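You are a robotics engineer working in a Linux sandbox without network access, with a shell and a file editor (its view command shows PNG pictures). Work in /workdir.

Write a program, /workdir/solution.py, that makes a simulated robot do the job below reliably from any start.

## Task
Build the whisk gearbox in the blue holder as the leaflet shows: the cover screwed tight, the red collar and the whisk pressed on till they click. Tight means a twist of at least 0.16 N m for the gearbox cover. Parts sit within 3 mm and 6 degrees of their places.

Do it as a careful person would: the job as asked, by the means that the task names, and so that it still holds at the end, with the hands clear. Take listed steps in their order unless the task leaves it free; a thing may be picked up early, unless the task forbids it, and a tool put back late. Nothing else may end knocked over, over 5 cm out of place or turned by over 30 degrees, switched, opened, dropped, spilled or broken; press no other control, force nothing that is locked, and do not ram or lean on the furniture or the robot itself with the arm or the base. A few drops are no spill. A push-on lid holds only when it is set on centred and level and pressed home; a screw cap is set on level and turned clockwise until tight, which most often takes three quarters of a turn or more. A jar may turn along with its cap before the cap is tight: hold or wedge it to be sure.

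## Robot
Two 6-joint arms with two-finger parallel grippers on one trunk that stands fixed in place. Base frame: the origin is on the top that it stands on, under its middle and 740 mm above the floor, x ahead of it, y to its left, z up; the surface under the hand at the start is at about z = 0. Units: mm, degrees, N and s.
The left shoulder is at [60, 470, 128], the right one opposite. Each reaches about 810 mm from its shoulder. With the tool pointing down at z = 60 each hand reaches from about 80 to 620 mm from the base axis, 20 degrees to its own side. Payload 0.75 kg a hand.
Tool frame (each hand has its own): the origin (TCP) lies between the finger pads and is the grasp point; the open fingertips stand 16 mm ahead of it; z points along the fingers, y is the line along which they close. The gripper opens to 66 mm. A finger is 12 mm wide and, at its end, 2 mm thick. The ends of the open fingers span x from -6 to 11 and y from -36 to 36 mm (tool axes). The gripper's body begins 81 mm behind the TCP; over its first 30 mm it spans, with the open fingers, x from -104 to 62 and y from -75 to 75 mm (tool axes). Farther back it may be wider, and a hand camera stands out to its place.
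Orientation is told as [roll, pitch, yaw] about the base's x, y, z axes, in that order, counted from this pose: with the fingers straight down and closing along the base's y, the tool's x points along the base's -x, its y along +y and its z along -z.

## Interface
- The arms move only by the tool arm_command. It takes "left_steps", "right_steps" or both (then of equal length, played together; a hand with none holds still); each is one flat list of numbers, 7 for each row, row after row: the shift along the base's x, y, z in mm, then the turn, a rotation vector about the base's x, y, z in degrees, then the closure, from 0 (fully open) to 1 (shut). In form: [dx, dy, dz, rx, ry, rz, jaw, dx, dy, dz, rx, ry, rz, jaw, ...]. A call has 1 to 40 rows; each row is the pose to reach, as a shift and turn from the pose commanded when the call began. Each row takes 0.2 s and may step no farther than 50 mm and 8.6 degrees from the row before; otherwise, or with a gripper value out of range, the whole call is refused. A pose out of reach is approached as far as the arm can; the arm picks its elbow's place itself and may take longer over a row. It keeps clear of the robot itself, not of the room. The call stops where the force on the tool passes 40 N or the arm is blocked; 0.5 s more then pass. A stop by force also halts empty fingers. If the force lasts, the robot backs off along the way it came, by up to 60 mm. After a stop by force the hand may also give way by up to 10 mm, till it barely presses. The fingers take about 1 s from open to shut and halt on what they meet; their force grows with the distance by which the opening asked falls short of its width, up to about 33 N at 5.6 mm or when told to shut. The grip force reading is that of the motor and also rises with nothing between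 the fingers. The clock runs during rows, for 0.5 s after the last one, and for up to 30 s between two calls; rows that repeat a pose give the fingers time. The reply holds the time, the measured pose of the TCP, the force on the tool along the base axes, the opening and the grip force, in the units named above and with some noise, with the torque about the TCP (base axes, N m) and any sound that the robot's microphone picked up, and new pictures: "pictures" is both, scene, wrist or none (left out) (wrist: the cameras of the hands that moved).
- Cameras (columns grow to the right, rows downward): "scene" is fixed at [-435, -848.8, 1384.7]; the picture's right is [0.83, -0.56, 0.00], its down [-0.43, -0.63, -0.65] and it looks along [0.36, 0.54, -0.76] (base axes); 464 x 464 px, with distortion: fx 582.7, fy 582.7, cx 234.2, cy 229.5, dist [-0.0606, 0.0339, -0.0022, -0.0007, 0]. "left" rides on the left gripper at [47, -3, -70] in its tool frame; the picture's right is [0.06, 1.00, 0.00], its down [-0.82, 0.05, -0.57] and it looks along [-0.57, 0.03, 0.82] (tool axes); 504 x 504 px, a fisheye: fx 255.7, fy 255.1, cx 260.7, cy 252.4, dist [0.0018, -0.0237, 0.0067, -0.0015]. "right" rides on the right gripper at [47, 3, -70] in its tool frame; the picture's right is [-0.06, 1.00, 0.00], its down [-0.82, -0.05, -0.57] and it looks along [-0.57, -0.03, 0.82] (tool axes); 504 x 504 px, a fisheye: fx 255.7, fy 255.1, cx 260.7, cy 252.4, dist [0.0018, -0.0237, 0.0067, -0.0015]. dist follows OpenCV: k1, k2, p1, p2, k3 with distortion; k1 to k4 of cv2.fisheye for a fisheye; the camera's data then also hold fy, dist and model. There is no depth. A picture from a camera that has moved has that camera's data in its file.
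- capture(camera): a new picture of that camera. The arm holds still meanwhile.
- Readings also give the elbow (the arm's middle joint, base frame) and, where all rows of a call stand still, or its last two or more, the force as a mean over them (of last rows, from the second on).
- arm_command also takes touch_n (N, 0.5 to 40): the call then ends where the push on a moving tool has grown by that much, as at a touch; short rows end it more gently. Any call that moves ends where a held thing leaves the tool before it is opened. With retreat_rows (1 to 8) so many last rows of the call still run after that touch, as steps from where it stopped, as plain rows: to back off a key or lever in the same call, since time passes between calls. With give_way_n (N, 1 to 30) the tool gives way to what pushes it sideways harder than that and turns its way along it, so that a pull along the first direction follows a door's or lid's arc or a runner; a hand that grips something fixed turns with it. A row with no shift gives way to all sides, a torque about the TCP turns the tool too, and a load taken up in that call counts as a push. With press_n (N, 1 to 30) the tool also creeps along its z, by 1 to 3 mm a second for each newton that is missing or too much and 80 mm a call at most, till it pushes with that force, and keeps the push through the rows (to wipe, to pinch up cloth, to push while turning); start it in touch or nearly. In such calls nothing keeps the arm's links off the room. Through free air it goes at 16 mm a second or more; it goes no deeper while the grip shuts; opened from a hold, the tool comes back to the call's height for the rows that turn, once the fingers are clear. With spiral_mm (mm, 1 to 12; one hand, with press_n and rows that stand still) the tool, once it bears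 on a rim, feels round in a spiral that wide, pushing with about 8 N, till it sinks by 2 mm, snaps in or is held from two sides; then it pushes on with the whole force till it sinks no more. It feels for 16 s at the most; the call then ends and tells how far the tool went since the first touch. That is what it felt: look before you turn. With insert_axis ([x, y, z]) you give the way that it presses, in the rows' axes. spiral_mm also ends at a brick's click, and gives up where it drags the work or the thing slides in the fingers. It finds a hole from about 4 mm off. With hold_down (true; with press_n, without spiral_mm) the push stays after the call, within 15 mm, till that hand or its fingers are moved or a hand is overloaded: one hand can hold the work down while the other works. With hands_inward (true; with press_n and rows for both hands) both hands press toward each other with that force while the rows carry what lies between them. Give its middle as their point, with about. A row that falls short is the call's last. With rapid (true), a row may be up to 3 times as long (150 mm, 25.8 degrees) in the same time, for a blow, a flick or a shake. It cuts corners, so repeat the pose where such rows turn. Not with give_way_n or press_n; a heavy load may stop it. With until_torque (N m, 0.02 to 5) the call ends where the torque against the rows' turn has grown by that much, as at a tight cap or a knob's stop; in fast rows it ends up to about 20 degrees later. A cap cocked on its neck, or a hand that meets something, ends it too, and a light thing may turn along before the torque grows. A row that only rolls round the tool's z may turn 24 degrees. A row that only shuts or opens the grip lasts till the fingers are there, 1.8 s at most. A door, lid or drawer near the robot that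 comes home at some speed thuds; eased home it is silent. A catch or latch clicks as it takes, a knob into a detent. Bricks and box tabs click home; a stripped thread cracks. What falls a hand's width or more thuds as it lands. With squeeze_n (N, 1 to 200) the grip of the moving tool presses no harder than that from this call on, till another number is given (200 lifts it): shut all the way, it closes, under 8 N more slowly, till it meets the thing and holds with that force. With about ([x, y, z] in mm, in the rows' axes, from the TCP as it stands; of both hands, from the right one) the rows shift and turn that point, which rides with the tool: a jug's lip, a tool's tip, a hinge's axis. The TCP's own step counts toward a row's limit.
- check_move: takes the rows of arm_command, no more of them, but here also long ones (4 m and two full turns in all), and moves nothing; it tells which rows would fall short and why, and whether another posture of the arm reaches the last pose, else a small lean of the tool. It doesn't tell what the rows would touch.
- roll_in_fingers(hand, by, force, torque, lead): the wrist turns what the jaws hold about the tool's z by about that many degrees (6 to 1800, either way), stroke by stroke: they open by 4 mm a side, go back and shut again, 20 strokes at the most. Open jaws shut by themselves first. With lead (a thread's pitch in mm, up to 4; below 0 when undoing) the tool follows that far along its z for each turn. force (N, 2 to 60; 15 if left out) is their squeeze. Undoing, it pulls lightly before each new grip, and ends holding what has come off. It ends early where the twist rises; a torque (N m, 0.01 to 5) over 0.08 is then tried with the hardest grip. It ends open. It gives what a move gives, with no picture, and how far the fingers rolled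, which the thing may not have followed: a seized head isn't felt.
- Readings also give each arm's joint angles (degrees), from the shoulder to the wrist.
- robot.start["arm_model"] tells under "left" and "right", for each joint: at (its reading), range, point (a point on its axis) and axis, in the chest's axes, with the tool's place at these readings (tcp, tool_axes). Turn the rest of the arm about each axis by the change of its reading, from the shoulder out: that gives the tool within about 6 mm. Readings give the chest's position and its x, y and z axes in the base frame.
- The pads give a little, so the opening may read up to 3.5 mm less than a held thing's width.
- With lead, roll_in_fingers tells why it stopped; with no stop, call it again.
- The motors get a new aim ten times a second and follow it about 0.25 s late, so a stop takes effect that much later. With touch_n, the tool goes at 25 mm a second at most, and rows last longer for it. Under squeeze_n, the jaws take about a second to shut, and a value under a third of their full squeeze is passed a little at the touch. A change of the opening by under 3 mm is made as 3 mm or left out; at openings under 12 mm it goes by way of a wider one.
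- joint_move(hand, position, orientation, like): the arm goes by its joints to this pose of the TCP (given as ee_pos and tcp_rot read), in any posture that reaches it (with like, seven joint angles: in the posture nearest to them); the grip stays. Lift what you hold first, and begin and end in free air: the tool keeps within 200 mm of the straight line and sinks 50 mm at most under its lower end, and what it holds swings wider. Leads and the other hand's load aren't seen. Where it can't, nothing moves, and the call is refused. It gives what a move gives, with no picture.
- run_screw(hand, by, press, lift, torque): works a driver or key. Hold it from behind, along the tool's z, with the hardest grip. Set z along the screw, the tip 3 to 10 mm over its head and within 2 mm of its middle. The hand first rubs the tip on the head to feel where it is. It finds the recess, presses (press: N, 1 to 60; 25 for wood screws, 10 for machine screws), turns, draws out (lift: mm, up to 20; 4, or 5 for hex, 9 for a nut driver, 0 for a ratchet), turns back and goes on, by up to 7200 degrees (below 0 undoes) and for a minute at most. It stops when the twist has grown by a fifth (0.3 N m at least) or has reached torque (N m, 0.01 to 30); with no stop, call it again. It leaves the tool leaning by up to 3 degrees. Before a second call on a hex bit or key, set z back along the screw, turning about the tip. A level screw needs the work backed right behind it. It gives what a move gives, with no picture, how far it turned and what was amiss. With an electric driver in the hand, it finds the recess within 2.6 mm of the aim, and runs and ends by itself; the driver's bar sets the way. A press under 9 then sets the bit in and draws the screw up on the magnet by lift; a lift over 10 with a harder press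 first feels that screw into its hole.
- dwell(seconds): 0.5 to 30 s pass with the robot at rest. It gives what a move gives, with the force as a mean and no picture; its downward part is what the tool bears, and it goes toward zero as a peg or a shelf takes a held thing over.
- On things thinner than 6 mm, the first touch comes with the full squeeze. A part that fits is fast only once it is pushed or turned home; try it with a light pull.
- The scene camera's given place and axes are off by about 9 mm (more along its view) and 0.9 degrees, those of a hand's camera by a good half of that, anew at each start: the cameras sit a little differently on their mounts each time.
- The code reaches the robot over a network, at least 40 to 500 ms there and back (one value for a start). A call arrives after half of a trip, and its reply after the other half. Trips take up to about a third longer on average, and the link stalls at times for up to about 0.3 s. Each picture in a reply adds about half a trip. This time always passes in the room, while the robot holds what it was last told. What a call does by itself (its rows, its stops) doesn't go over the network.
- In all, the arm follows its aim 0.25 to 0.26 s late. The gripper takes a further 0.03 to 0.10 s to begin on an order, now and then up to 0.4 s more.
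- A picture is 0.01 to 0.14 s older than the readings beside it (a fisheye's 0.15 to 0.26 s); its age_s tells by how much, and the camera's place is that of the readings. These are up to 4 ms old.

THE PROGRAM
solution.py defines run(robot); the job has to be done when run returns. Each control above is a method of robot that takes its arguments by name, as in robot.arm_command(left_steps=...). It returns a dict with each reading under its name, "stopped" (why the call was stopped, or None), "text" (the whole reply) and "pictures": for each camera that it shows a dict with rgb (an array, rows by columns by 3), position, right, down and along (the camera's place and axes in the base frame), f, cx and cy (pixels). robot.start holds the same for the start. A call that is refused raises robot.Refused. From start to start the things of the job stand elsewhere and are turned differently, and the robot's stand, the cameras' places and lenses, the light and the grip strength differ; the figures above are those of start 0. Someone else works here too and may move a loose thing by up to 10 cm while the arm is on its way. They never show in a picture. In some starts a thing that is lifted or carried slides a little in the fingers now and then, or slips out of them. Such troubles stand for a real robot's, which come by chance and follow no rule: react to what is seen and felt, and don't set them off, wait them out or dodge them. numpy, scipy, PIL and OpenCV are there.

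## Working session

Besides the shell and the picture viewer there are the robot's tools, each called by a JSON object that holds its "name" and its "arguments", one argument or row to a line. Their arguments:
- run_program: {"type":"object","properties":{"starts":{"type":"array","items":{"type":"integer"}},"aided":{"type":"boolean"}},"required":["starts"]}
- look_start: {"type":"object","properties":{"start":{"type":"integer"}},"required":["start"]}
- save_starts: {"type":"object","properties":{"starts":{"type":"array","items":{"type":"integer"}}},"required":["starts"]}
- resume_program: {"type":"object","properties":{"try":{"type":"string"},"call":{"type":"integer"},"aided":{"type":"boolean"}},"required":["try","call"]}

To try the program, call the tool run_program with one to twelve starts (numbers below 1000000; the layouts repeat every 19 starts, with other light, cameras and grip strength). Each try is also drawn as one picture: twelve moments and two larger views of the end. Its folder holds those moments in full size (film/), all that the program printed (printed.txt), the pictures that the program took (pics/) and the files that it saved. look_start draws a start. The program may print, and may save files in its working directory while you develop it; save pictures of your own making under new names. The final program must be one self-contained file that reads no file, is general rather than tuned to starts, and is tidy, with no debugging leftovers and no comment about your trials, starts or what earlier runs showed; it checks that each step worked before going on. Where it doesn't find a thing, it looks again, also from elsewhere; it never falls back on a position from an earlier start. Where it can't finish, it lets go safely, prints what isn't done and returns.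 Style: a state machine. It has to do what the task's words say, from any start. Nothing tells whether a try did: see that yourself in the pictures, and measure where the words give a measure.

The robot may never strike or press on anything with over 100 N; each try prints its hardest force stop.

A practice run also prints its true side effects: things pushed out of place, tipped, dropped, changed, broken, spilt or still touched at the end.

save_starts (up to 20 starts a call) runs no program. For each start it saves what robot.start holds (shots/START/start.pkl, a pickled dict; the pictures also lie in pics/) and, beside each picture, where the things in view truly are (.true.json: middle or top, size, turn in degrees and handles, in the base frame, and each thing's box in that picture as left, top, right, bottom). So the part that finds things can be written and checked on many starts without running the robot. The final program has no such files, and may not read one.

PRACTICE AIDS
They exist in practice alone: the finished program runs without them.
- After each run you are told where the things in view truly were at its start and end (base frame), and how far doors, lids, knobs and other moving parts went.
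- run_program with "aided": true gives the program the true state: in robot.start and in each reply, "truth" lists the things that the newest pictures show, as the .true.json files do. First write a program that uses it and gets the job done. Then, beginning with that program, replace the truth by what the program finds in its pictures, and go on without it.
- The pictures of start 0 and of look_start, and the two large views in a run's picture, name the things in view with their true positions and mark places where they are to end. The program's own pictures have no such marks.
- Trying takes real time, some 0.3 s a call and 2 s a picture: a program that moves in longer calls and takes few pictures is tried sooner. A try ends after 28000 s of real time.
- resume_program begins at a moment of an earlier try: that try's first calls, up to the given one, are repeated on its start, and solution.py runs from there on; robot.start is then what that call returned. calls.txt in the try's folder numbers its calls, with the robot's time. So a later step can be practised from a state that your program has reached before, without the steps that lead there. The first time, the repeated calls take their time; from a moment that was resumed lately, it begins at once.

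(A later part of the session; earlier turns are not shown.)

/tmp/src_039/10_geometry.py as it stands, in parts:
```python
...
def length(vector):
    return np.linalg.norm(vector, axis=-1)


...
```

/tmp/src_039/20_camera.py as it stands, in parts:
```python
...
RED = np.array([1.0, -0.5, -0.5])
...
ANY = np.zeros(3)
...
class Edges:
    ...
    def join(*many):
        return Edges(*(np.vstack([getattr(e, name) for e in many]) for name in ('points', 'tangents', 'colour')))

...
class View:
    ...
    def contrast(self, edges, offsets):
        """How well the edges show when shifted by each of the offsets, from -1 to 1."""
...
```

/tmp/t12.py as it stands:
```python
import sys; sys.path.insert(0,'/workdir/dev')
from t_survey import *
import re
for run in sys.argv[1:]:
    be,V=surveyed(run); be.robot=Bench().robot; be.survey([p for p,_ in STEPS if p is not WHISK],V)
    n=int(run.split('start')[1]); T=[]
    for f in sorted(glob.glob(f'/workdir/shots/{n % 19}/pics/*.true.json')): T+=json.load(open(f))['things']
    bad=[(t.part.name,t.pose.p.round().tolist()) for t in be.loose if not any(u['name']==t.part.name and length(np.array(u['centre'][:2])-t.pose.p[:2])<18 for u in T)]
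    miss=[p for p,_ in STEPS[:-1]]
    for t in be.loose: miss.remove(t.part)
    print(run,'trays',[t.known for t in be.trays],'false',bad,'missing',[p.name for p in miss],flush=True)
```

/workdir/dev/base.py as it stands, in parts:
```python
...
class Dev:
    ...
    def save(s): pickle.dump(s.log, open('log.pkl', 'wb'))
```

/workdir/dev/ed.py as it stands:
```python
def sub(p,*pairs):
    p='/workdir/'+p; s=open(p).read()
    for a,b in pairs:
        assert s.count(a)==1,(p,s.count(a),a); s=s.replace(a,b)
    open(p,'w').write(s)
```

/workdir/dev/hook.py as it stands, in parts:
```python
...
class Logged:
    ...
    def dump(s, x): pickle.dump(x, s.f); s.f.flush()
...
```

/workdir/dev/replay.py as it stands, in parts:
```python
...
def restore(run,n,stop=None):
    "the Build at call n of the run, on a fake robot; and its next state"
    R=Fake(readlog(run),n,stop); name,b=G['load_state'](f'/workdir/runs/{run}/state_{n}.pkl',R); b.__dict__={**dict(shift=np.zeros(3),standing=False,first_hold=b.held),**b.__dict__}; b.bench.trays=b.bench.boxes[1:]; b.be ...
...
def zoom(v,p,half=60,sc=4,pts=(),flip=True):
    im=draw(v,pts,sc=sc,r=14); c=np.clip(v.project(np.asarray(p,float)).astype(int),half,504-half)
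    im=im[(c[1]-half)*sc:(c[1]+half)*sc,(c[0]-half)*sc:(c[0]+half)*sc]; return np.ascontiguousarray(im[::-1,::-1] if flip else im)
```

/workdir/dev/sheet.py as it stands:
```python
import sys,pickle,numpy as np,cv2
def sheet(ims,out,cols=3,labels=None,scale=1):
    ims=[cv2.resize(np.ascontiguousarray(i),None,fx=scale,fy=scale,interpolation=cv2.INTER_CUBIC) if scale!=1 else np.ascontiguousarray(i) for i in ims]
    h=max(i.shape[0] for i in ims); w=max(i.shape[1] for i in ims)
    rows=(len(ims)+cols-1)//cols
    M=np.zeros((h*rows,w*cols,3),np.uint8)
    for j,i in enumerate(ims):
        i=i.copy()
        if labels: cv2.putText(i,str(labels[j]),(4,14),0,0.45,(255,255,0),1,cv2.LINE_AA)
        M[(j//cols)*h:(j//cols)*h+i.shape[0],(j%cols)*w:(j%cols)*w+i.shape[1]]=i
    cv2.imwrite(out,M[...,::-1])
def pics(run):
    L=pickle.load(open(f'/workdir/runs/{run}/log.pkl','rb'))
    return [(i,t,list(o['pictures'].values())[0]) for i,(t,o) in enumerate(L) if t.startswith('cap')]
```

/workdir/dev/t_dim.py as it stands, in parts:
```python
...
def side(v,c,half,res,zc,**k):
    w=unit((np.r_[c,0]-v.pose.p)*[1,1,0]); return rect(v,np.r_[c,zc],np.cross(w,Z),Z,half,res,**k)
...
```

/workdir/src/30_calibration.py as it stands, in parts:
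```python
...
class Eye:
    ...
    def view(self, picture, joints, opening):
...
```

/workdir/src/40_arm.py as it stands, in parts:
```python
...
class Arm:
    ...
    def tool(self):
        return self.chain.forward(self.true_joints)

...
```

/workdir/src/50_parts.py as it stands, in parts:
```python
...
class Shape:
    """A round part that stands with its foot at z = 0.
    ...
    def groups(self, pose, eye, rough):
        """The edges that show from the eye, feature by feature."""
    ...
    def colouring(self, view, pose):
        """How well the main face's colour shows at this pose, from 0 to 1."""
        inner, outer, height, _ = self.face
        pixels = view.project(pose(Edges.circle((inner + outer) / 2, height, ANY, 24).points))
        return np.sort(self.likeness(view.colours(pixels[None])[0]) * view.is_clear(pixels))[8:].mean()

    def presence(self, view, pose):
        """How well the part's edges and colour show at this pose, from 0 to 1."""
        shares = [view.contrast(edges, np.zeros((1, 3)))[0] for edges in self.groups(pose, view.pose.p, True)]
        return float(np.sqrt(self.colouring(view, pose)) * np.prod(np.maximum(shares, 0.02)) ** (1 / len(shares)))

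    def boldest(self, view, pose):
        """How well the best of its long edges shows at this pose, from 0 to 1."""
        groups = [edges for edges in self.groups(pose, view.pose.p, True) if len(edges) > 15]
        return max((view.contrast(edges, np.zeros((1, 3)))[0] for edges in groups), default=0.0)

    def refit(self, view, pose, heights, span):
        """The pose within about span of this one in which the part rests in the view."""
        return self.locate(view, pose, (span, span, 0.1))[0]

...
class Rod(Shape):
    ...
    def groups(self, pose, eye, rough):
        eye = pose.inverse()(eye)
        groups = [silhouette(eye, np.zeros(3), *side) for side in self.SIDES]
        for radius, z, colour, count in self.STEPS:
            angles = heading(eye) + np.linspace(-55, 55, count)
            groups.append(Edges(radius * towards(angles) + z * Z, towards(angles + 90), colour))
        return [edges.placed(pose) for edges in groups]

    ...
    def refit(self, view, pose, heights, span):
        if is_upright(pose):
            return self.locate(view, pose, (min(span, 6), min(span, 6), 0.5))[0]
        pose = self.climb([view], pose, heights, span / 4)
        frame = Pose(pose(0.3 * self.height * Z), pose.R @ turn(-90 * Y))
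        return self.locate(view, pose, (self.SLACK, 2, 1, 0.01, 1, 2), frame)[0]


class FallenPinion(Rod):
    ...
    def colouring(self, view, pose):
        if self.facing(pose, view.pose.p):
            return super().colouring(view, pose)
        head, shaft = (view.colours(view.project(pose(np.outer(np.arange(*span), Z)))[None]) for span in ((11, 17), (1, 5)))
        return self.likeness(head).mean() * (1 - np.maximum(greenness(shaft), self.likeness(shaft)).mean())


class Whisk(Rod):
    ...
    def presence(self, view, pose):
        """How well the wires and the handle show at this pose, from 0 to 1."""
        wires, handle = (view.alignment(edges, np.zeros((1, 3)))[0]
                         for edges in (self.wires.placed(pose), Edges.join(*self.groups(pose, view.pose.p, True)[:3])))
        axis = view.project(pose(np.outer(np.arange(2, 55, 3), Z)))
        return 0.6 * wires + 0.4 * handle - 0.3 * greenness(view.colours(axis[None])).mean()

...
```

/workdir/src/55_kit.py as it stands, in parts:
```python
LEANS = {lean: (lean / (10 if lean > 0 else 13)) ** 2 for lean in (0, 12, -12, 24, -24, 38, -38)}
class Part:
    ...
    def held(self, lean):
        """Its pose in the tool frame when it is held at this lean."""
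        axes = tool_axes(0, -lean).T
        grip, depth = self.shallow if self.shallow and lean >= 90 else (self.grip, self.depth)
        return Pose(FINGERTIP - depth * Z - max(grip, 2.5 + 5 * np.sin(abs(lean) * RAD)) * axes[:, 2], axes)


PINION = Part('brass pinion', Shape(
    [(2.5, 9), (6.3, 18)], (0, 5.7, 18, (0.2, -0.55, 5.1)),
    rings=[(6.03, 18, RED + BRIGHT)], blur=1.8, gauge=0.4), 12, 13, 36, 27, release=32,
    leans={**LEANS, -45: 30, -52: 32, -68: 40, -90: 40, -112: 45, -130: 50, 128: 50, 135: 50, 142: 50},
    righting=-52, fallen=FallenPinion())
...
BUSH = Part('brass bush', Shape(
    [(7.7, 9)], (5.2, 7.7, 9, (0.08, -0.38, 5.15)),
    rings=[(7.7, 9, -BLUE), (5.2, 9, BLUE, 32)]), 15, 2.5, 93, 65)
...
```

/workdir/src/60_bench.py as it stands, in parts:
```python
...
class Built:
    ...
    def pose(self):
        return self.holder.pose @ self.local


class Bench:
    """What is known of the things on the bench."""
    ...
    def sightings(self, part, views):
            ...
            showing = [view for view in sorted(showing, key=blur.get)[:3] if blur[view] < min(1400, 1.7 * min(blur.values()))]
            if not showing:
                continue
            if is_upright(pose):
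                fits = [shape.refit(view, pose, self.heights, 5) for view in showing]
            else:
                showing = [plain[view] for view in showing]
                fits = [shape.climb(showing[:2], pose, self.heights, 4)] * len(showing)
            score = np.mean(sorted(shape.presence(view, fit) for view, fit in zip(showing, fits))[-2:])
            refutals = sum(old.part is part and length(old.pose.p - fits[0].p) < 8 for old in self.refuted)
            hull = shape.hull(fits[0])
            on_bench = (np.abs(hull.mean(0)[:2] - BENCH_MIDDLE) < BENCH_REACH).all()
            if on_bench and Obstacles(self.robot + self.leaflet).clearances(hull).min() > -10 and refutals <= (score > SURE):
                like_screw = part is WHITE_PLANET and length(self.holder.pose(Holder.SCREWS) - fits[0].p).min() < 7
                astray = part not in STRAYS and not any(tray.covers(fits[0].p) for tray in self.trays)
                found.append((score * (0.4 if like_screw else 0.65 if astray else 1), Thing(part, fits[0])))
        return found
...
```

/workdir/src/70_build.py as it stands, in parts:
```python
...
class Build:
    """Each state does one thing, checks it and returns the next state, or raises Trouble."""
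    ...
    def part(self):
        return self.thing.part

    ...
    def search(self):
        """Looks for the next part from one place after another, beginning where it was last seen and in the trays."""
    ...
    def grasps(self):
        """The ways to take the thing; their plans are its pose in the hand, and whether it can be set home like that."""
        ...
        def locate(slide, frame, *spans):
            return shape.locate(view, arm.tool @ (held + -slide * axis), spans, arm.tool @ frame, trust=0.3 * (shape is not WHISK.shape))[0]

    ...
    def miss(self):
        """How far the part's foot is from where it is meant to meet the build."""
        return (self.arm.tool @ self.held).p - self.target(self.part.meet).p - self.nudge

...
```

View /workdir/v/a.png

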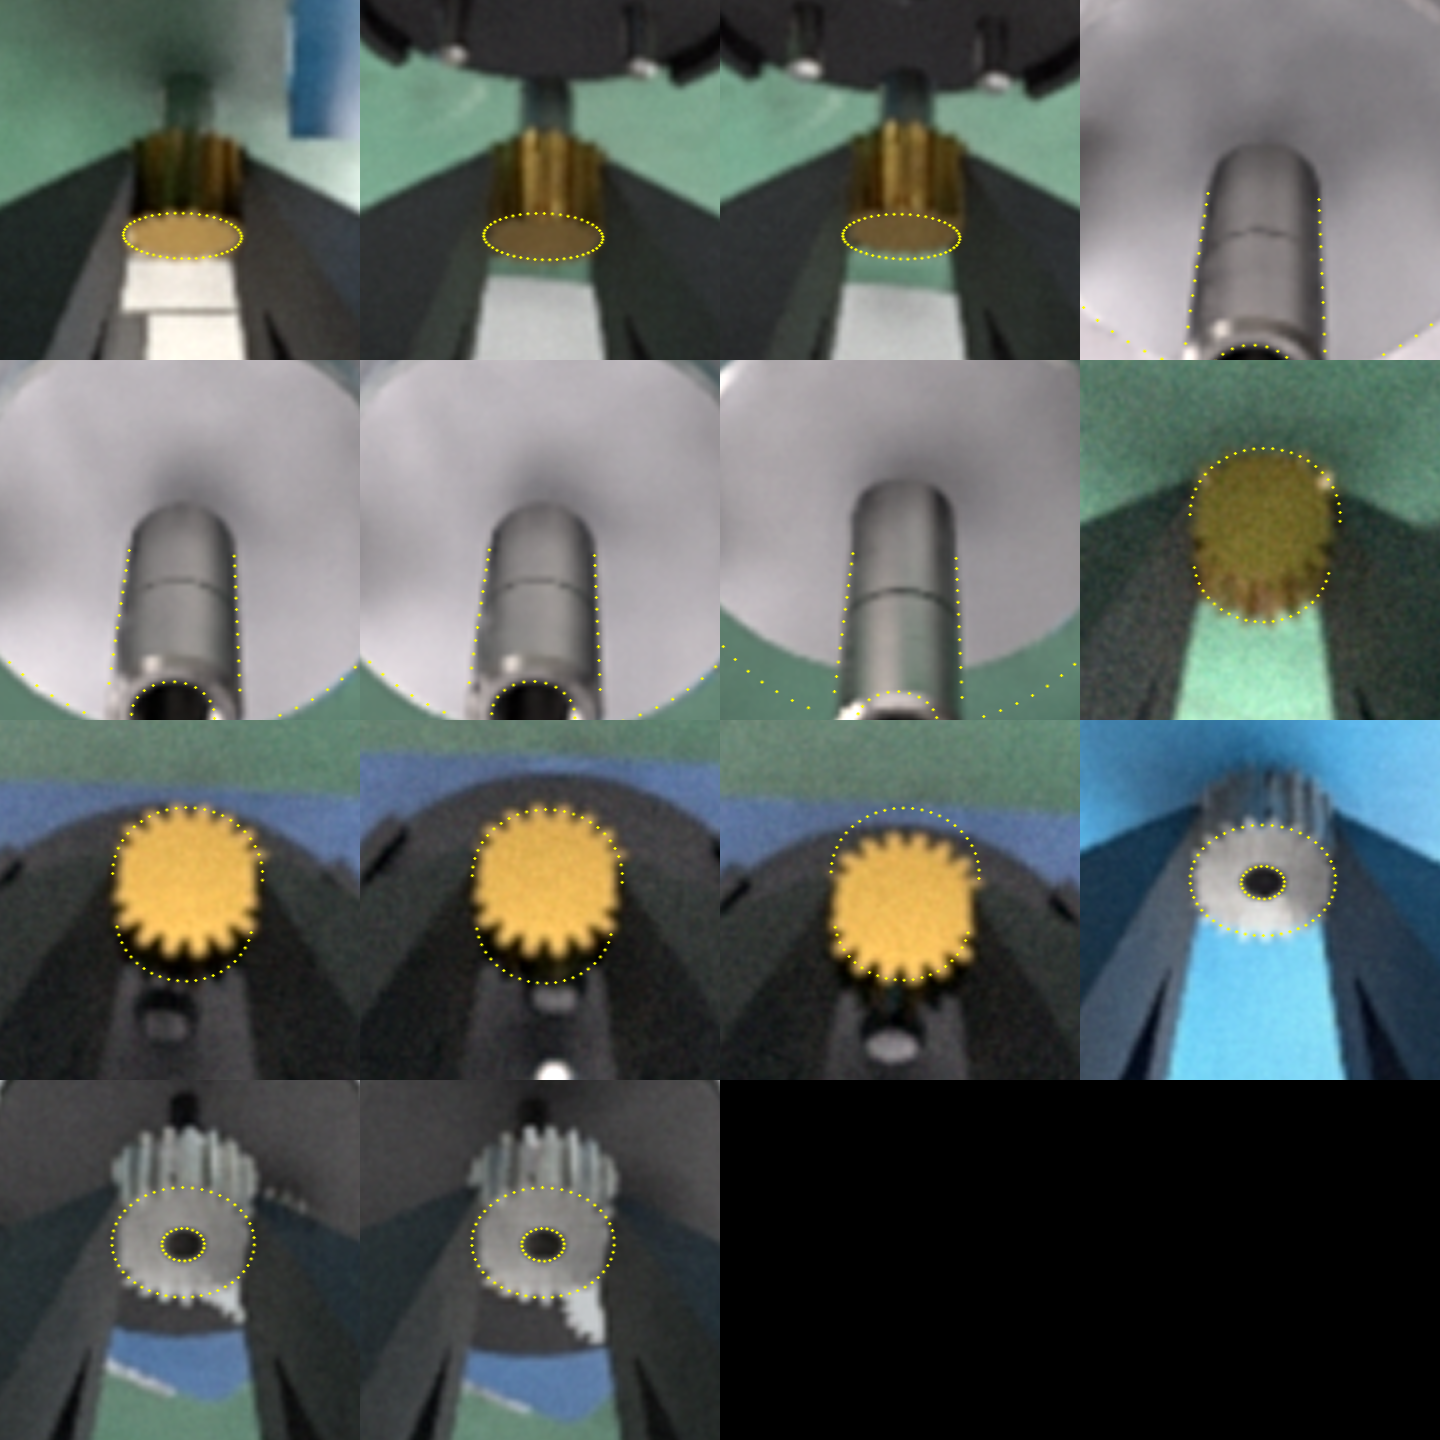

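```bash
cd /workdir; cat /tmp/t12.out; for f in runs/03[379]_*/out.txt runs/040_*/out.txt; do python - $f <<'E'
import sys,re
f=sys.argv[1]; o=[]
for l in open(f):
    if 'white planet' in l: break
    if 'pinion' not in l: continue
    m=re.search(r' (carry|land|release|TROUBLE|put_down)',l)
    if not m: continue
    k=m.group(1)
    if k=='carry': o.append('lean'+re.search(r'lean(\d+)',l).group(1)+' held'+re.sub(r' +',' ',re.search(r'held(\[.*?\])',l).group(1)))
    elif k=='land': o.append('land'+re.sub(r' +',' ',re.search(r'miss(\[.*?\])',l).group(1)))
    elif k=='TROUBLE': o.append('T:'+l.split('TROUBLE in ')[1][:8].strip())
    else: o.append(k)
print(f[5:17],' '.join(o)[:230])
E
done; cat /tmp/t12.out
```

```text
040_start150 trays [True, True] false [] missing ['brass bush', 'spindle bearing']
033_start39/ lean38 held[-4.7 -0. 24.2] land[ 0.6 -0.3 -4.2] release
033_start41/ lean38 held[-2.2 -0.1 25.6] land[0. 1.5 1.6] land[ 0.3 -0.5 -5.5] release
033_start42/ put_down lean37 held[-4.8 0.1 25.8] land[ 0.2 -0.4 -4.7] release
033_start43/ lean38 held[-3.2 -0.2 24.7] land[ 0.4 -0.2 -4.6] release
033_start47/ lean38 held[-3.5 0. 25.8] land[ 0.3 -0.1 -4.5] release
033_start48/ lean39 held[11.6 0.1 25.9] land[-0.6 -0.1 -8.3] release
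033_start49/ lean38 held[-3.6 -0. 25.7] land[ 0.3 -0.4 -2.9] release
033_start50/ lean37 held[-3.8 -0.1 24. ] land[ 0.2 0.1 -3.6] release
033_start51/ lean38 held[-2.3 -0.2 23.5] land[ 1.4 -0.9 -0.4] land[ 0.4 -0.1 -4.6] release
033_start54/ lean38 held[-1.6 -0.1 24. ] land[-0.1 0.2 -5.6] release
033_start56/ lean38 held[-1.9 0.1 24.6] land[ 0.3 0.4 -3.7] release
033_start57/ T:approach lean38 held[-4.6 0.1 23.9] land[ 0.8 0.2 -2.6] release
037_start100 lean38 held[-4.1 -0.1 26.7] land[-0.2 0.2 -1.3] land[-0.7 -0.5 -2.5] land[-0.5 -0.2 -4.3] T:release T:approach T:search t T:approach T:approach T:approach T:search t T:inspect
037_start101 lean38 held[-4.4 -0. 26.2] land[-0.1 0.6 -6.8] release
037_start102 T:grasp th T:approach T:approach T:grasp th T:approach T:approach T:approach T:approach T:inspect T:inspect T:approach T:search t
037_start103 lean37 held[-4. 0. 25.9] land[ 0. -0.1 -4.8] release
037_start104 lean38 held[-2.3 -0.1 24.1] land[ 0.2 -0.1 -4.3] release
037_start105 T:approach put_down lean45 held[-4.7 0.1 25. ] land[ 0.4 0.2 -5.3] release
037_start106 lean37 held[-2.4 0.1 25.9] land[ 0.1 -0.1 -4.5] release
037_start107 lean37 held[-2.9 0. 24.2] land[-0.1 0. -5.1] release
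037_start108 lean38 held[-4.6 -0.2 25.1] land[-0.2 -0.8 -4.9] release
037_start109 lean38 held[-2.6 0.1 25.7] land[-0.5 -0.2 -5.6] release
037_start110 T:grasp th T:approach T:approach T:approach T:approach T:approach T:approach T:approach T:grasp th T:grasp th T:grasp th T:approach T:approach T:approach T:approach
037_start111 lean38 held[-4.7 0.1 25.4] land[ 0.1 -0.5 -4.3] release
039_start112 T:grasp th T:approach put_down lean37 held[-3.5 -0.1 26.1] land[ 0.1 0.2 -5.7] release
039_start113 lean38 held[-3.4 0. 25.2] land[-0. -0.1 -4.3] release
039_start114 lean38 held[-3.8 -0. 27.2] land[-0.4 0.5 -9.6] release
039_start115 lean38 held[-3.3 0.1 24.6] land[ 0.4 -0.3 -4.3] release
039_start116 lean38 held[-3.2 0. 25.5] land[ 0.2 -0.1 -5.4] release
039_start117 lean37 held[-2.7 0.1 26.2] land[ 0. -0.7 -6.1] release
039_start118 put_down lean37 held[-3.9 0.1 26.1] land[ 0.4 -0.2 -5.9] release
039_start119 lean37 held[-3. -0.1 25.5] land[ 0.5 -0.5 -3.5] release
039_start120 lean38 held[-4. 0. 26.1] land[-0.2 0.5 -8.1] release
039_start122 lean37 held[-4.7 -0. 26.3] land[-0.4 -0.7 -5.4] release
039_start125 lean38 held[-3.7 -0. 26.8] land[-0.5 -0.7 -9.8] release
039_start129 lean24 held[ 8.8 -0.1 26.5] land[ 0.1 1.1 -2.7] release
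040_start135 lean38 held[-4.9 0.1 26. ] land[-1.1 -0.7 -6.2] release
040_start137 put_down lean36 held[-2.1 0.1 26.2] land[ 0.3 -0.4 -5.6] release
040_start140 lean38 held[-4.4 -0. 25.5] land[-0.1 -0.2 -4.4] release
040_start141 lean38 held[-4.7 -0. 26.3] land[-0.2 -0.2 -6.8] release
040_start142 T:approach lean52 held[-6.3 0.1 23.5] land[ 0.4 -1.1 -1.6] T:aim the put_down lean38 held[-3. -0. 25.9] land[-0.5 0.4 -5.9] release
040_start143 lean39 held[11.5 0. 27.3] land[ 0.3 -0.5 -2.4] land[ 0.5 -0.1 -4.6] T:release T:search t T:approach T:search t T:grasp th T:inspect T:inspect T:search t
040_start144 lean38 held[-3.2 -0. 26.1] land[-0.1 0.4 -3.7] release
040_start145 lean38 held[-3.1 -0. 25.5] land[ 0.4 -0.2 -3.4] release
040_start146 lean39 held[-0.9 -0. 23.8] land[-0.3 0.2 -5.3] release
040_start147 lean38 held[-2.9 0.1 26.4] land[-0.8 -0.2 -6.8] release
040_start149 lean39 held[-3.2 -0.1 25.4] land[-0.3 0.3 -4. ] release
040_start150 lean38 held[-4.8 -0. 26.6] land[ 0.1 -0.6 -4. ] release
040_start150 trays [True, True] false [] missing ['brass bush', 'spindle bearing']
```

```bash
cd /workdir; export OMP_NUM_THREADS=1 OPENBLAS_NUM_THREADS=1; cat > /tmp/t13.py <<'E'
import sys; sys.path.insert(0,'/workdir/dev')
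from replay import *
for a in sys.argv[1:]:
    run,n=a.split(':'); b,state=restore(run,int(n)); b.thing=next(t for t in b.bench.loose if t.part is PINION)
    best={}
    for o in b.grasps():
        h=o.plan[0]; lean=round(np.degrees(np.arctan2(-h.R[0,2],-h.R[2,2])))
        k=(o.arm.side[0],lean)
        if o.cost<best.get(k,1e9): best[k]=round(float(o.cost))
    print(run,b.thing.pose.p,sorted(best.items(),key=lambda x:x[1])[:7],flush=True)
E
python /tmp/t13.py 040_start143:20 039_start129:$(head -1 runs/039_start129/out.txt | awk '{print $1}') 040_start145:$(head -1 runs/040_start145/out.txt | awk '{print $1}') 040_start146:$(head -1 runs/040_start146/out.txt | awk '{print $1}'); python -c "
import sys; sys.path.insert(0,'/workdir/dev')
from load import *
h=PINION.held(38); print(h.p,np.degrees(np.arctan2(-h.R[0,2],-h.R[2,2])))"; cat /tmp/t12.out; grep -c . runs/040_start143/moves.txt; sed -n 14,20p runs/040_start143/moves.txt | cut -c1-200
```

```text
040_start143 [444.3 161.4  -0. ] [(('l', 38), 57), (('l', 24), 66), (('l', -24), 70), (('l', -38), 71), (('l', -45), 122), (('l', 0), 296), (('l', -12), 339)]
039_start129 [142.9 -37.9  -0. ] [(('r', 24), 73), (('l', 24), 75), (('r', -24), 85), (('l', -24), 86), (('r', 38), 181), (('l', 38), 187), (('r', -12), 339)]
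040_start145 [418.1 267.   -0. ] [(('l', -38), 39), (('l', 38), 51), (('l', -24), 61), (('l', -45), 62), (('l', 24), 65), (('l', 0), 293), (('l', -12), 333)]
040_start146 [440.1 -12.    0. ] [(('l', -38), 42), (('l', 38), 48), (('r', -38), 49), (('r', 38), 50), (('l', -45), 62), (('l', 24), 64), (('r', 24), 64)]
[12.1   0.   25.84] 38.0
040_start150 trays [True, True] false [] missing ['brass bush', 'spindle bearing']
040_start137 trays [True, True] false [] missing []
116
26 l 4 goal [443.  163.1  25.7] err [-0.5  0.1  0.8  0.2  0.   0. ] F [-5.3  4.3  2.3] op 30.1 q [ 49.2  23.4 107.  -52.3  34.9  94. ]  
29 l 23 goal [377.6  99.2  83.2] err [-0.1  0.9 -1.5 -0.2  0.5  0.5] F [-5.2  7.2 -0.7] op 9.9 q [ 51.4  28.7  77.2  -5.3  73.  -12.3]  
30 l 23 goal [253.6  12.   82.6] err [ 1.9 -0.4 -1.2  0.7  0.7  0.3] F [ 1.1 -1.   2.9] op 9.9 q [  54.4   47.8   51.2   33.2  102.5 -119.9]  
30 l 46 goal [253.6  12.   82.6] err [ 1.9 -0.4 -1.2  0.7  0.7  0.3] F [ 1.1 -1.   2.9] op 9.9 q [  54.4   47.8   51.2   33.2  102.5 -119.9]  
31 l 4 goal [254.1  10.8  72.1] err [ 1.7 -0.7  6.4  0.4  0.   0.1] F [ 0.9  0.2 -1.3] op 9.9 q [  54.6   47.8   51.5   32.7  101.9 -120.1]  
32 l 2 goal [254.4  10.5  74.7] err [ 1.3 -0.8  3.6  0.1 -0.  -0. ] F [ 7.3 -8.5  0.2] op 9.9 q [  54.6   47.8   51.5   32.7  101.8 -120.4]  
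33 l 2 goal [254.4  10.5  74.7] err [ 1.  -0.4  1.2  0.1  0.1 -0. ] F [  7.9 -10.3  -0.3] op 9.9 q [  54.6   47.8   52.    32.7  101.5 -120.7]  
```

```bash
cd /workdir; export OMP_NUM_THREADS=1 OPENBLAS_NUM_THREADS=1; python - <<'E'
import sys; sys.path.insert(0,'/workdir/dev')
from ed import sub
sub('src/55_kit.py',("leans={**LEANS, -45: 30,","leans={**LEANS, 24: 26, 38: 35, -45: 30,"))
E
cat > /tmp/t14.py <<'E'
import sys; sys.path.insert(0,'/workdir/dev')
from replay import *
from PIL import Image
ims=[]
_c=Bench.confirm
def spy(self,thing,view,span):
    sh=thing.shape; p=sh.refit(view,thing.pose,self.heights,span)
    print(thing.part.name,p.p,'pres',round(sh.presence(view,p),2),'bold',round(sh.boldest(view,p),2),'col',round(sh.colouring(view,p),2),[round(float(view.contrast(e,np.zeros((1,3)))[0]),2) for e in sh.groups(p,view.pose.p,True)])
    ims.append(zoom(view,p(5*Z),45,4,(),False)); ims.append(zoom(view,p(5*Z),45,4,np.vstack([e.points for e in sh.groups(p,view.pose.p,True)]),False))
    return _c(self,thing,view,span)
Bench.confirm=spy
for a in sys.argv[1:]:
    run,n0,n1=a.split(':')
    b,state=restore(run,int(n0))
    try:
        while b.robot.n<int(n1): state=state()
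    except (Done,Trouble) as e: print('x',e)
while len(ims)%4: ims.append(ims[0]*0)
Image.fromarray(np.vstack([np.hstack(ims[i:i+4]) for i in range(0,len(ims),4)])).save('/workdir/v/a.png')
E
python /tmp/t14.py 040_start141:192:196 040_start141:199:202; grep -h "approach *brass bush" runs/0[34]*/out.txt | grep -o "lean.*" | awk '{print $1,$NF}' | sort | tr '\n' ';' | sed 's/presence//g'; echo; grep -h "approach *spindle bea" runs/0[34]*/out.txt | grep -o "lean.*" | awk '{print $1,$NF}' | sort | tr '\n' ';' | sed 's/presence//g'; cat /tmp/t12.out
```

```text
brass bush [343.8 237.3   4. ] pres 0.09 bold 0.77 col 0.52 [0.77, -0.11]
x the brass bush is not where it was seen
brass bush [342.7 236.6   4. ] pres 0.1 bold 0.84 col 0.62 [0.84, 0.01]
brass bush [342.2 236.5   4. ] pres 0.14 bold 0.7 col 0.54 [0.7, 0.05]
lean0 0.79;lean0 0.79;lean0 0.80;lean0 0.83;lean0 0.86;lean0 0.92;lean0 0.96;lean0 yaw-90;lean1 0.01;lean1 0.01;lean1 0.81;lean1 0.90;lean1 0.94;lean1 0.97;lean1 yaw-90;lean1 yaw-90;lean1 yaw-90;lean11 0.78;lean11 0.80;lean11 0.82;lean11 0.86;lean11 0.95;lean12 ];lean12 0.02;lean12 0.03;lean12 0.61;lean12 0.61;lean12 0.63;lean12 0.63;lean12 0.64;lean12 0.65;lean12 0.66;lean12 0.67;lean12 0.68;lean12 0.69;lean12 0.71;lean12 0.72;lean12 0.72;lean12 0.72;lean12 0.72;lean12 0.73;lean12 0.73;lean12 0.75;lean12 0.75;lean12 0.76;lean12 0.78;lean12 0.81;lean12 0.82;lean12 0.82;lean12 0.83;lean12 0.83;lean12 0.86;lean12 0.87;lean12 0.91;lean12 0.95;lean12 0.95;lean12 yaw-123;lean12 yaw-83;lean12 yaw-90;lean12 yaw-90;lean12 yaw-92;lean12 yaw-98;lean12 yaw180;lean14 yaw-90;lean16 yaw-90;lean16 yaw-90;lean24 ];lean24 0.10;lean24 0.27;lean31 yaw-90;lean31 yaw-90;
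lean0 0.55;lean0 0.60;lean0 0.60;lean0 0.60;lean0 0.63;lean0 0.64;lean0 0.69;lean0 0.69;lean0 0.72;lean0 0.72;lean0 0.75;lean0 0.75;lean0 0.78;lean0 0.79;lean0 0.81;lean0 0.83;lean0 0.85;lean0 0.86;lean0 0.90;lean0 yaw-123;lean0 yaw-83;lean0 yaw-92;lean1 0.67;lean1 0.70;lean1 0.72;lean1 0.72;lean1 0.80;lean1 0.85;lean1 0.92;lean12 0.45;lean12 0.49;lean12 0.51;lean12 0.52;lean12 0.58;lean12 0.64;lean12 0.74;lean12 0.76;lean12 0.78;lean12 0.78;lean12 0.78;lean12 0.79;lean12 0.81;lean12 0.81;lean12 0.84;lean12 0.84;lean12 0.84;lean12 0.85;lean12 0.85;lean12 0.85;lean12 0.91;lean12 yaw-98;lean13 0.85;lean13 0.85;lean24 0.69;040_start150 trays [True, True] false [] missing ['brass bush', 'spindle bearing']
040_start137 trays [True, True] false [] missing []
040_start141 trays [True, True] false [] missing []
037_start111 trays [True, True] false [] missing ['brass bush']
```

View /workdir/v/a.png

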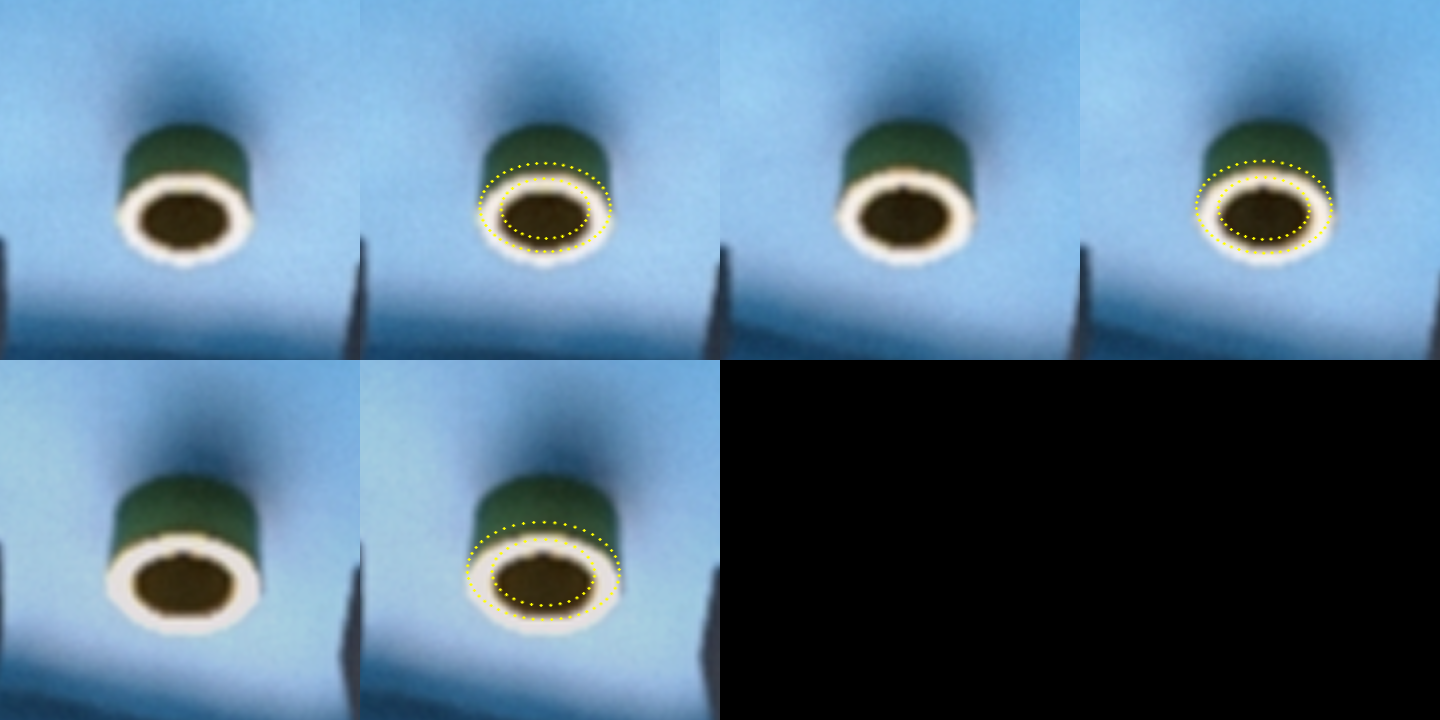

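```bash
cd /workdir; export OMP_NUM_THREADS=1 OPENBLAS_NUM_THREADS=1; pkill -f t12.py; grep -n "ANY\b" src/20_camera.py; sed -n '/def contrast/,/def alignment/p;/def match/,/^def /p' src/20_camera.py | head -70; cat > /tmp/t15.py <<'E'
import sys; sys.path.insert(0,'/workdir/dev')
from replay import *
import replay
replay.readlog=functools.lru_cache(1)(readlog)
REC=[]
def keep(kind,view,pose,tool):
    v=copy.copy(view); v.eye=None; v.matched={}; REC.append((RUN,kind,v,pose,tool))
_c=Bench.confirm; _m=Build.measure_hold
def c(self,thing,view,span):
    if thing.part is BUSH: keep('loose',view,thing.pose,None)
    return _c(self,thing,view,span)
def m(self,view,anew=False):
    if self.part is BUSH: keep('held',view,self.arm.tool@self.held,self.arm.tool)
    _m(self,view,anew)
Bench.confirm=c; Build.measure_hold=m
for RUN in sys.argv[2:]:
    lines=[l.split() for l in open(f'/workdir/runs/{RUN}/out.txt')]
    rows=[(int(l[0]),l) for l in lines if l and l[0].isdigit()]
    for (n0,_),(n1,l) in zip(rows,rows[1:]):
        if ('grasp' in l or 'aim' in l or 'close_in' in l) and 'bush' in l and 'TROUBLE' not in l:
            try: b,state=restore(RUN,n0,n0+3); state()
            except (Done,Trouble,FileNotFoundError) as e: pass
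pickle.dump(REC,open(sys.argv[1],'wb')); print(len(REC))
E
python /tmp/t15.py /tmp/bush1.pkl $(cd runs; ls -d 037_* 039_start11[2-7]) | tail -1 & python /tmp/t15.py /tmp/bush2.pkl $(cd runs; ls -d 040_* 039_start11[89] 039_start12*) | tail -1; wait
```

```text
7:ANY = np.zeros(3)
    def match(self, edges, reach, least=8.0):
        """Seeks each edge point across its edge, up to reach pixels away.

        Gives the distance to what was found in pixels, the slope as from crossing, and which points were found.
        """
        pixels, across, slope = self.crossing(edges)
        along = across[:, ::-1] * [1, -1]
        steps = np.arange(-reach - 1.5, reach + 1.51, 0.5)
        track = pixels[:, None] + steps[:, None] * across[:, None]
        profile = sum(self.colours(track + side * along[:, None]) for side in (-1, 0, 1)) / 3
        change, steps = profile[:, :-4] - profile[:, 4:], steps[2:-2]
        strength = np.where(edges.colour.any(1)[:, None], dot(change, edges.colour[:, None]), length(change) / 1.7)
        peaks = (strength[:, 1:-1] >= strength[:, :-2]) & (strength[:, 1:-1] > strength[:, 2:])
        score = np.where(peaks, strength[:, 1:-1] * np.exp(-0.5 * (steps[1:-1] / reach) ** 2), 0)
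        best = score.argmax(1) + 1
        before, peak, after = (strength[np.arange(len(best)), best + k] for k in (-1, 0, 1))
        distance = steps[best] + 0.25 * (before - after) / np.minimum(before - 2 * peak + after, -1e-6)
        found = (score.max(1) > 0) & (peak > least)
        return np.where(found, distance, 0.0), slope, found

    def contrast(self, edges, offsets):
    def contrast(self, edges, offsets):
        """How well the edges show when shifted by each of the offsets, from -1 to 1."""
        """How well the edges show when shifted by each of the offsets, from -1 to 1."""
        along = 1.5 * self.crossing(edges)[1][:, ::-1] * [1, -1]
        along = 1.5 * self.crossing(edges)[1][:, ::-1] * [1, -1]
        across, pixels = along[:, ::-1] * [-1, 1], self.project(edges.points + offsets[:, None])
        across, pixels = along[:, ::-1] * [-1, 1], self.project(edges.points + offsets[:, None])
        change, drift = (self.colours(pixels - way) - self.colours(pixels + way) for way in (across, along))
        change, drift = (self.colours(pixels - way) - self.colours(pixels + way) for way in (across, along))
        strength = np.where(edges.colour.any(1), dot(change, edges.colour), length(change) - 1.5 * length(drift))
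        strength = np.where(edges.colour.any(1), dot(change, edges.colour), length(change) - 1.5 * length(drift))
        clear = self.is_clear(pixels)
        clear = self.is_clear(pixels)
        return (np.tanh(strength / 25) * clear).sum(1) / np.maximum(clear.sum(1), len(edges) / 2)
        return (np.tanh(strength / 25) * clear).sum(1) / np.maximum(clear.sum(1), len(edges) / 2)


    def alignment(self, edges, offsets):
    def alignment(self, edges, offsets):
        """How well the picture's grain runs along the edges when shifted by each of the offsets, up to 1."""
        if not hasattr(self, 'grain'):
            self.grain = self.showing(cv2.GaussianBlur(grain(self.smooth), (0, 0), 1.2))
        tangents = self.project(edges.points + 0.05 * edges.tangents) - self.project(edges.points)
        pixels = self.project(edges.points + offsets[:, None])
        strength, clear = dot(self.grain.colours(pixels), grain_weights(tangents[:, ::-1])), self.is_clear(pixels)
        return (strength * clear).sum(1) / np.maximum(clear.sum(1), 0.6 * len(edges))

    def visible(self, edges):
        return edges[self.is_clear(self.project(edges.points))]


def edge_weights(distance, found, reach):
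52
73
```

```bash
cd /workdir; export OMP_NUM_THREADS=1 OPENBLAS_NUM_THREADS=1; cat > /tmp/t16.py <<'E'
import sys; sys.path.insert(0,'/workdir/dev')
from replay import *
from PIL import Image
REC=pickle.load(open('/tmp/bush1.pkl','rb'))+pickle.load(open('/tmp/bush2.pkl','rb'))
S=BUSH.shape
var={'old':S,'any':Shape(S.drums,S.face,rings=[(7.7,9,ANY),(5.2,9,ANY,32)]),'red':Shape(S.drums,S.face,rings=[(7.7,9,RED),(5.2,9,-RED,32)]),'mix':Shape(S.drums,S.face,rings=[(7.7,9,ANY),(5.2,9,-RED,32)])}
ims=[]; st={k:[] for k in var}
for run,kind,v,pose,tool in REC:
    out={}
    for k,sh in var.items():
        p,fit=sh.locate(v,pose,(4,4,.1),trust=0.3*(kind=='held')); out[k]=(p,fit,sh.presence(v,p)); st[k].append((kind=='held',fit,out[k][2],length(p.p-out['old'][0].p)))
    if max(length(a[0].p-out['old'][0].p) for a in out.values())>0.9:
        print(run,kind,{k:(round(float(length(a[0].p-pose.p)),1),round(a[1],2),round(a[2],2)) for k,a in out.items()})
        if len(ims)<48:
            for k,sh in var.items(): ims.append(zoom(v,out['any'][0](5*Z),40,2,np.vstack([e.points for e in sh.groups(out[k][0],v.pose.p,True)]),False))
for k,a in st.items():
    a=np.array(a,float)
    for h in (0,1): print(k,'held' if h else 'loose','fit,pres,dist p5',np.percentile(a[a[:,0]==h,1:],5,0).round(2).tolist(),'p50',np.percentile(a[a[:,0]==h,1:],50,0).round(2).tolist())
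while len(ims)%8: ims.append(ims[0]*0)
Image.fromarray(np.vstack([np.hstack(ims[i:i+8]) for i in range(0,len(ims),8)])).save('/workdir/v/a.png')
E
python /tmp/t16.py
```

```text
037_start109 held {'old': (0.1, 0.74, 0.29), 'any': (2.7, 0.44, 0.41), 'red': (0.1, 0.79, 0.27), 'mix': (0.1, 0.72, 0.33)}
039_start120 held {'old': (0.2, 0.73, 0.51), 'any': (2.2, 0.26, 0.42), 'red': (0.2, 0.73, 0.48), 'mix': (0.2, 0.82, 0.46)}
040_start141 loose {'old': (0.5, 0.46, 0.14), 'any': (1.5, 0.93, 0.51), 'red': (0.0, 0.47, 0.09), 'mix': (0.8, 0.28, 0.09)}
040_start141 held {'old': (1.0, 0.31, 0.05), 'any': (2.1, 0.93, 0.47), 'red': (0.4, 0.33, 0.06), 'mix': (0.5, 0.3, 0.06)}
040_start149 loose {'old': (0.3, 0.49, 0.15), 'any': (2.3, 1.0, 0.48), 'red': (0.4, 0.49, 0.11), 'mix': (0.8, 0.44, 0.12)}
old loose fit,pres,dist p5 [0.47, 0.32, 0.0] p50 [0.88, 0.72, 0.0]
old held fit,pres,dist p5 [0.41, 0.19, 0.0] p50 [0.74, 0.37, 0.0]
any loose fit,pres,dist p5 [0.72, 0.52, 0.04] p50 [0.86, 0.72, 0.1]
any held fit,pres,dist p5 [0.42, 0.16, 0.06] p50 [0.65, 0.36, 0.19]
red loose fit,pres,dist p5 [0.48, 0.29, 0.01] p50 [0.81, 0.71, 0.03]
red held fit,pres,dist p5 [0.45, 0.19, 0.02] p50 [0.75, 0.38, 0.05]
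mix loose fit,pres,dist p5 [0.44, 0.3, 0.03] p50 [0.86, 0.7, 0.11]
mix held fit,pres,dist p5 [0.34, 0.2, 0.03] p50 [0.75, 0.35, 0.1]
```

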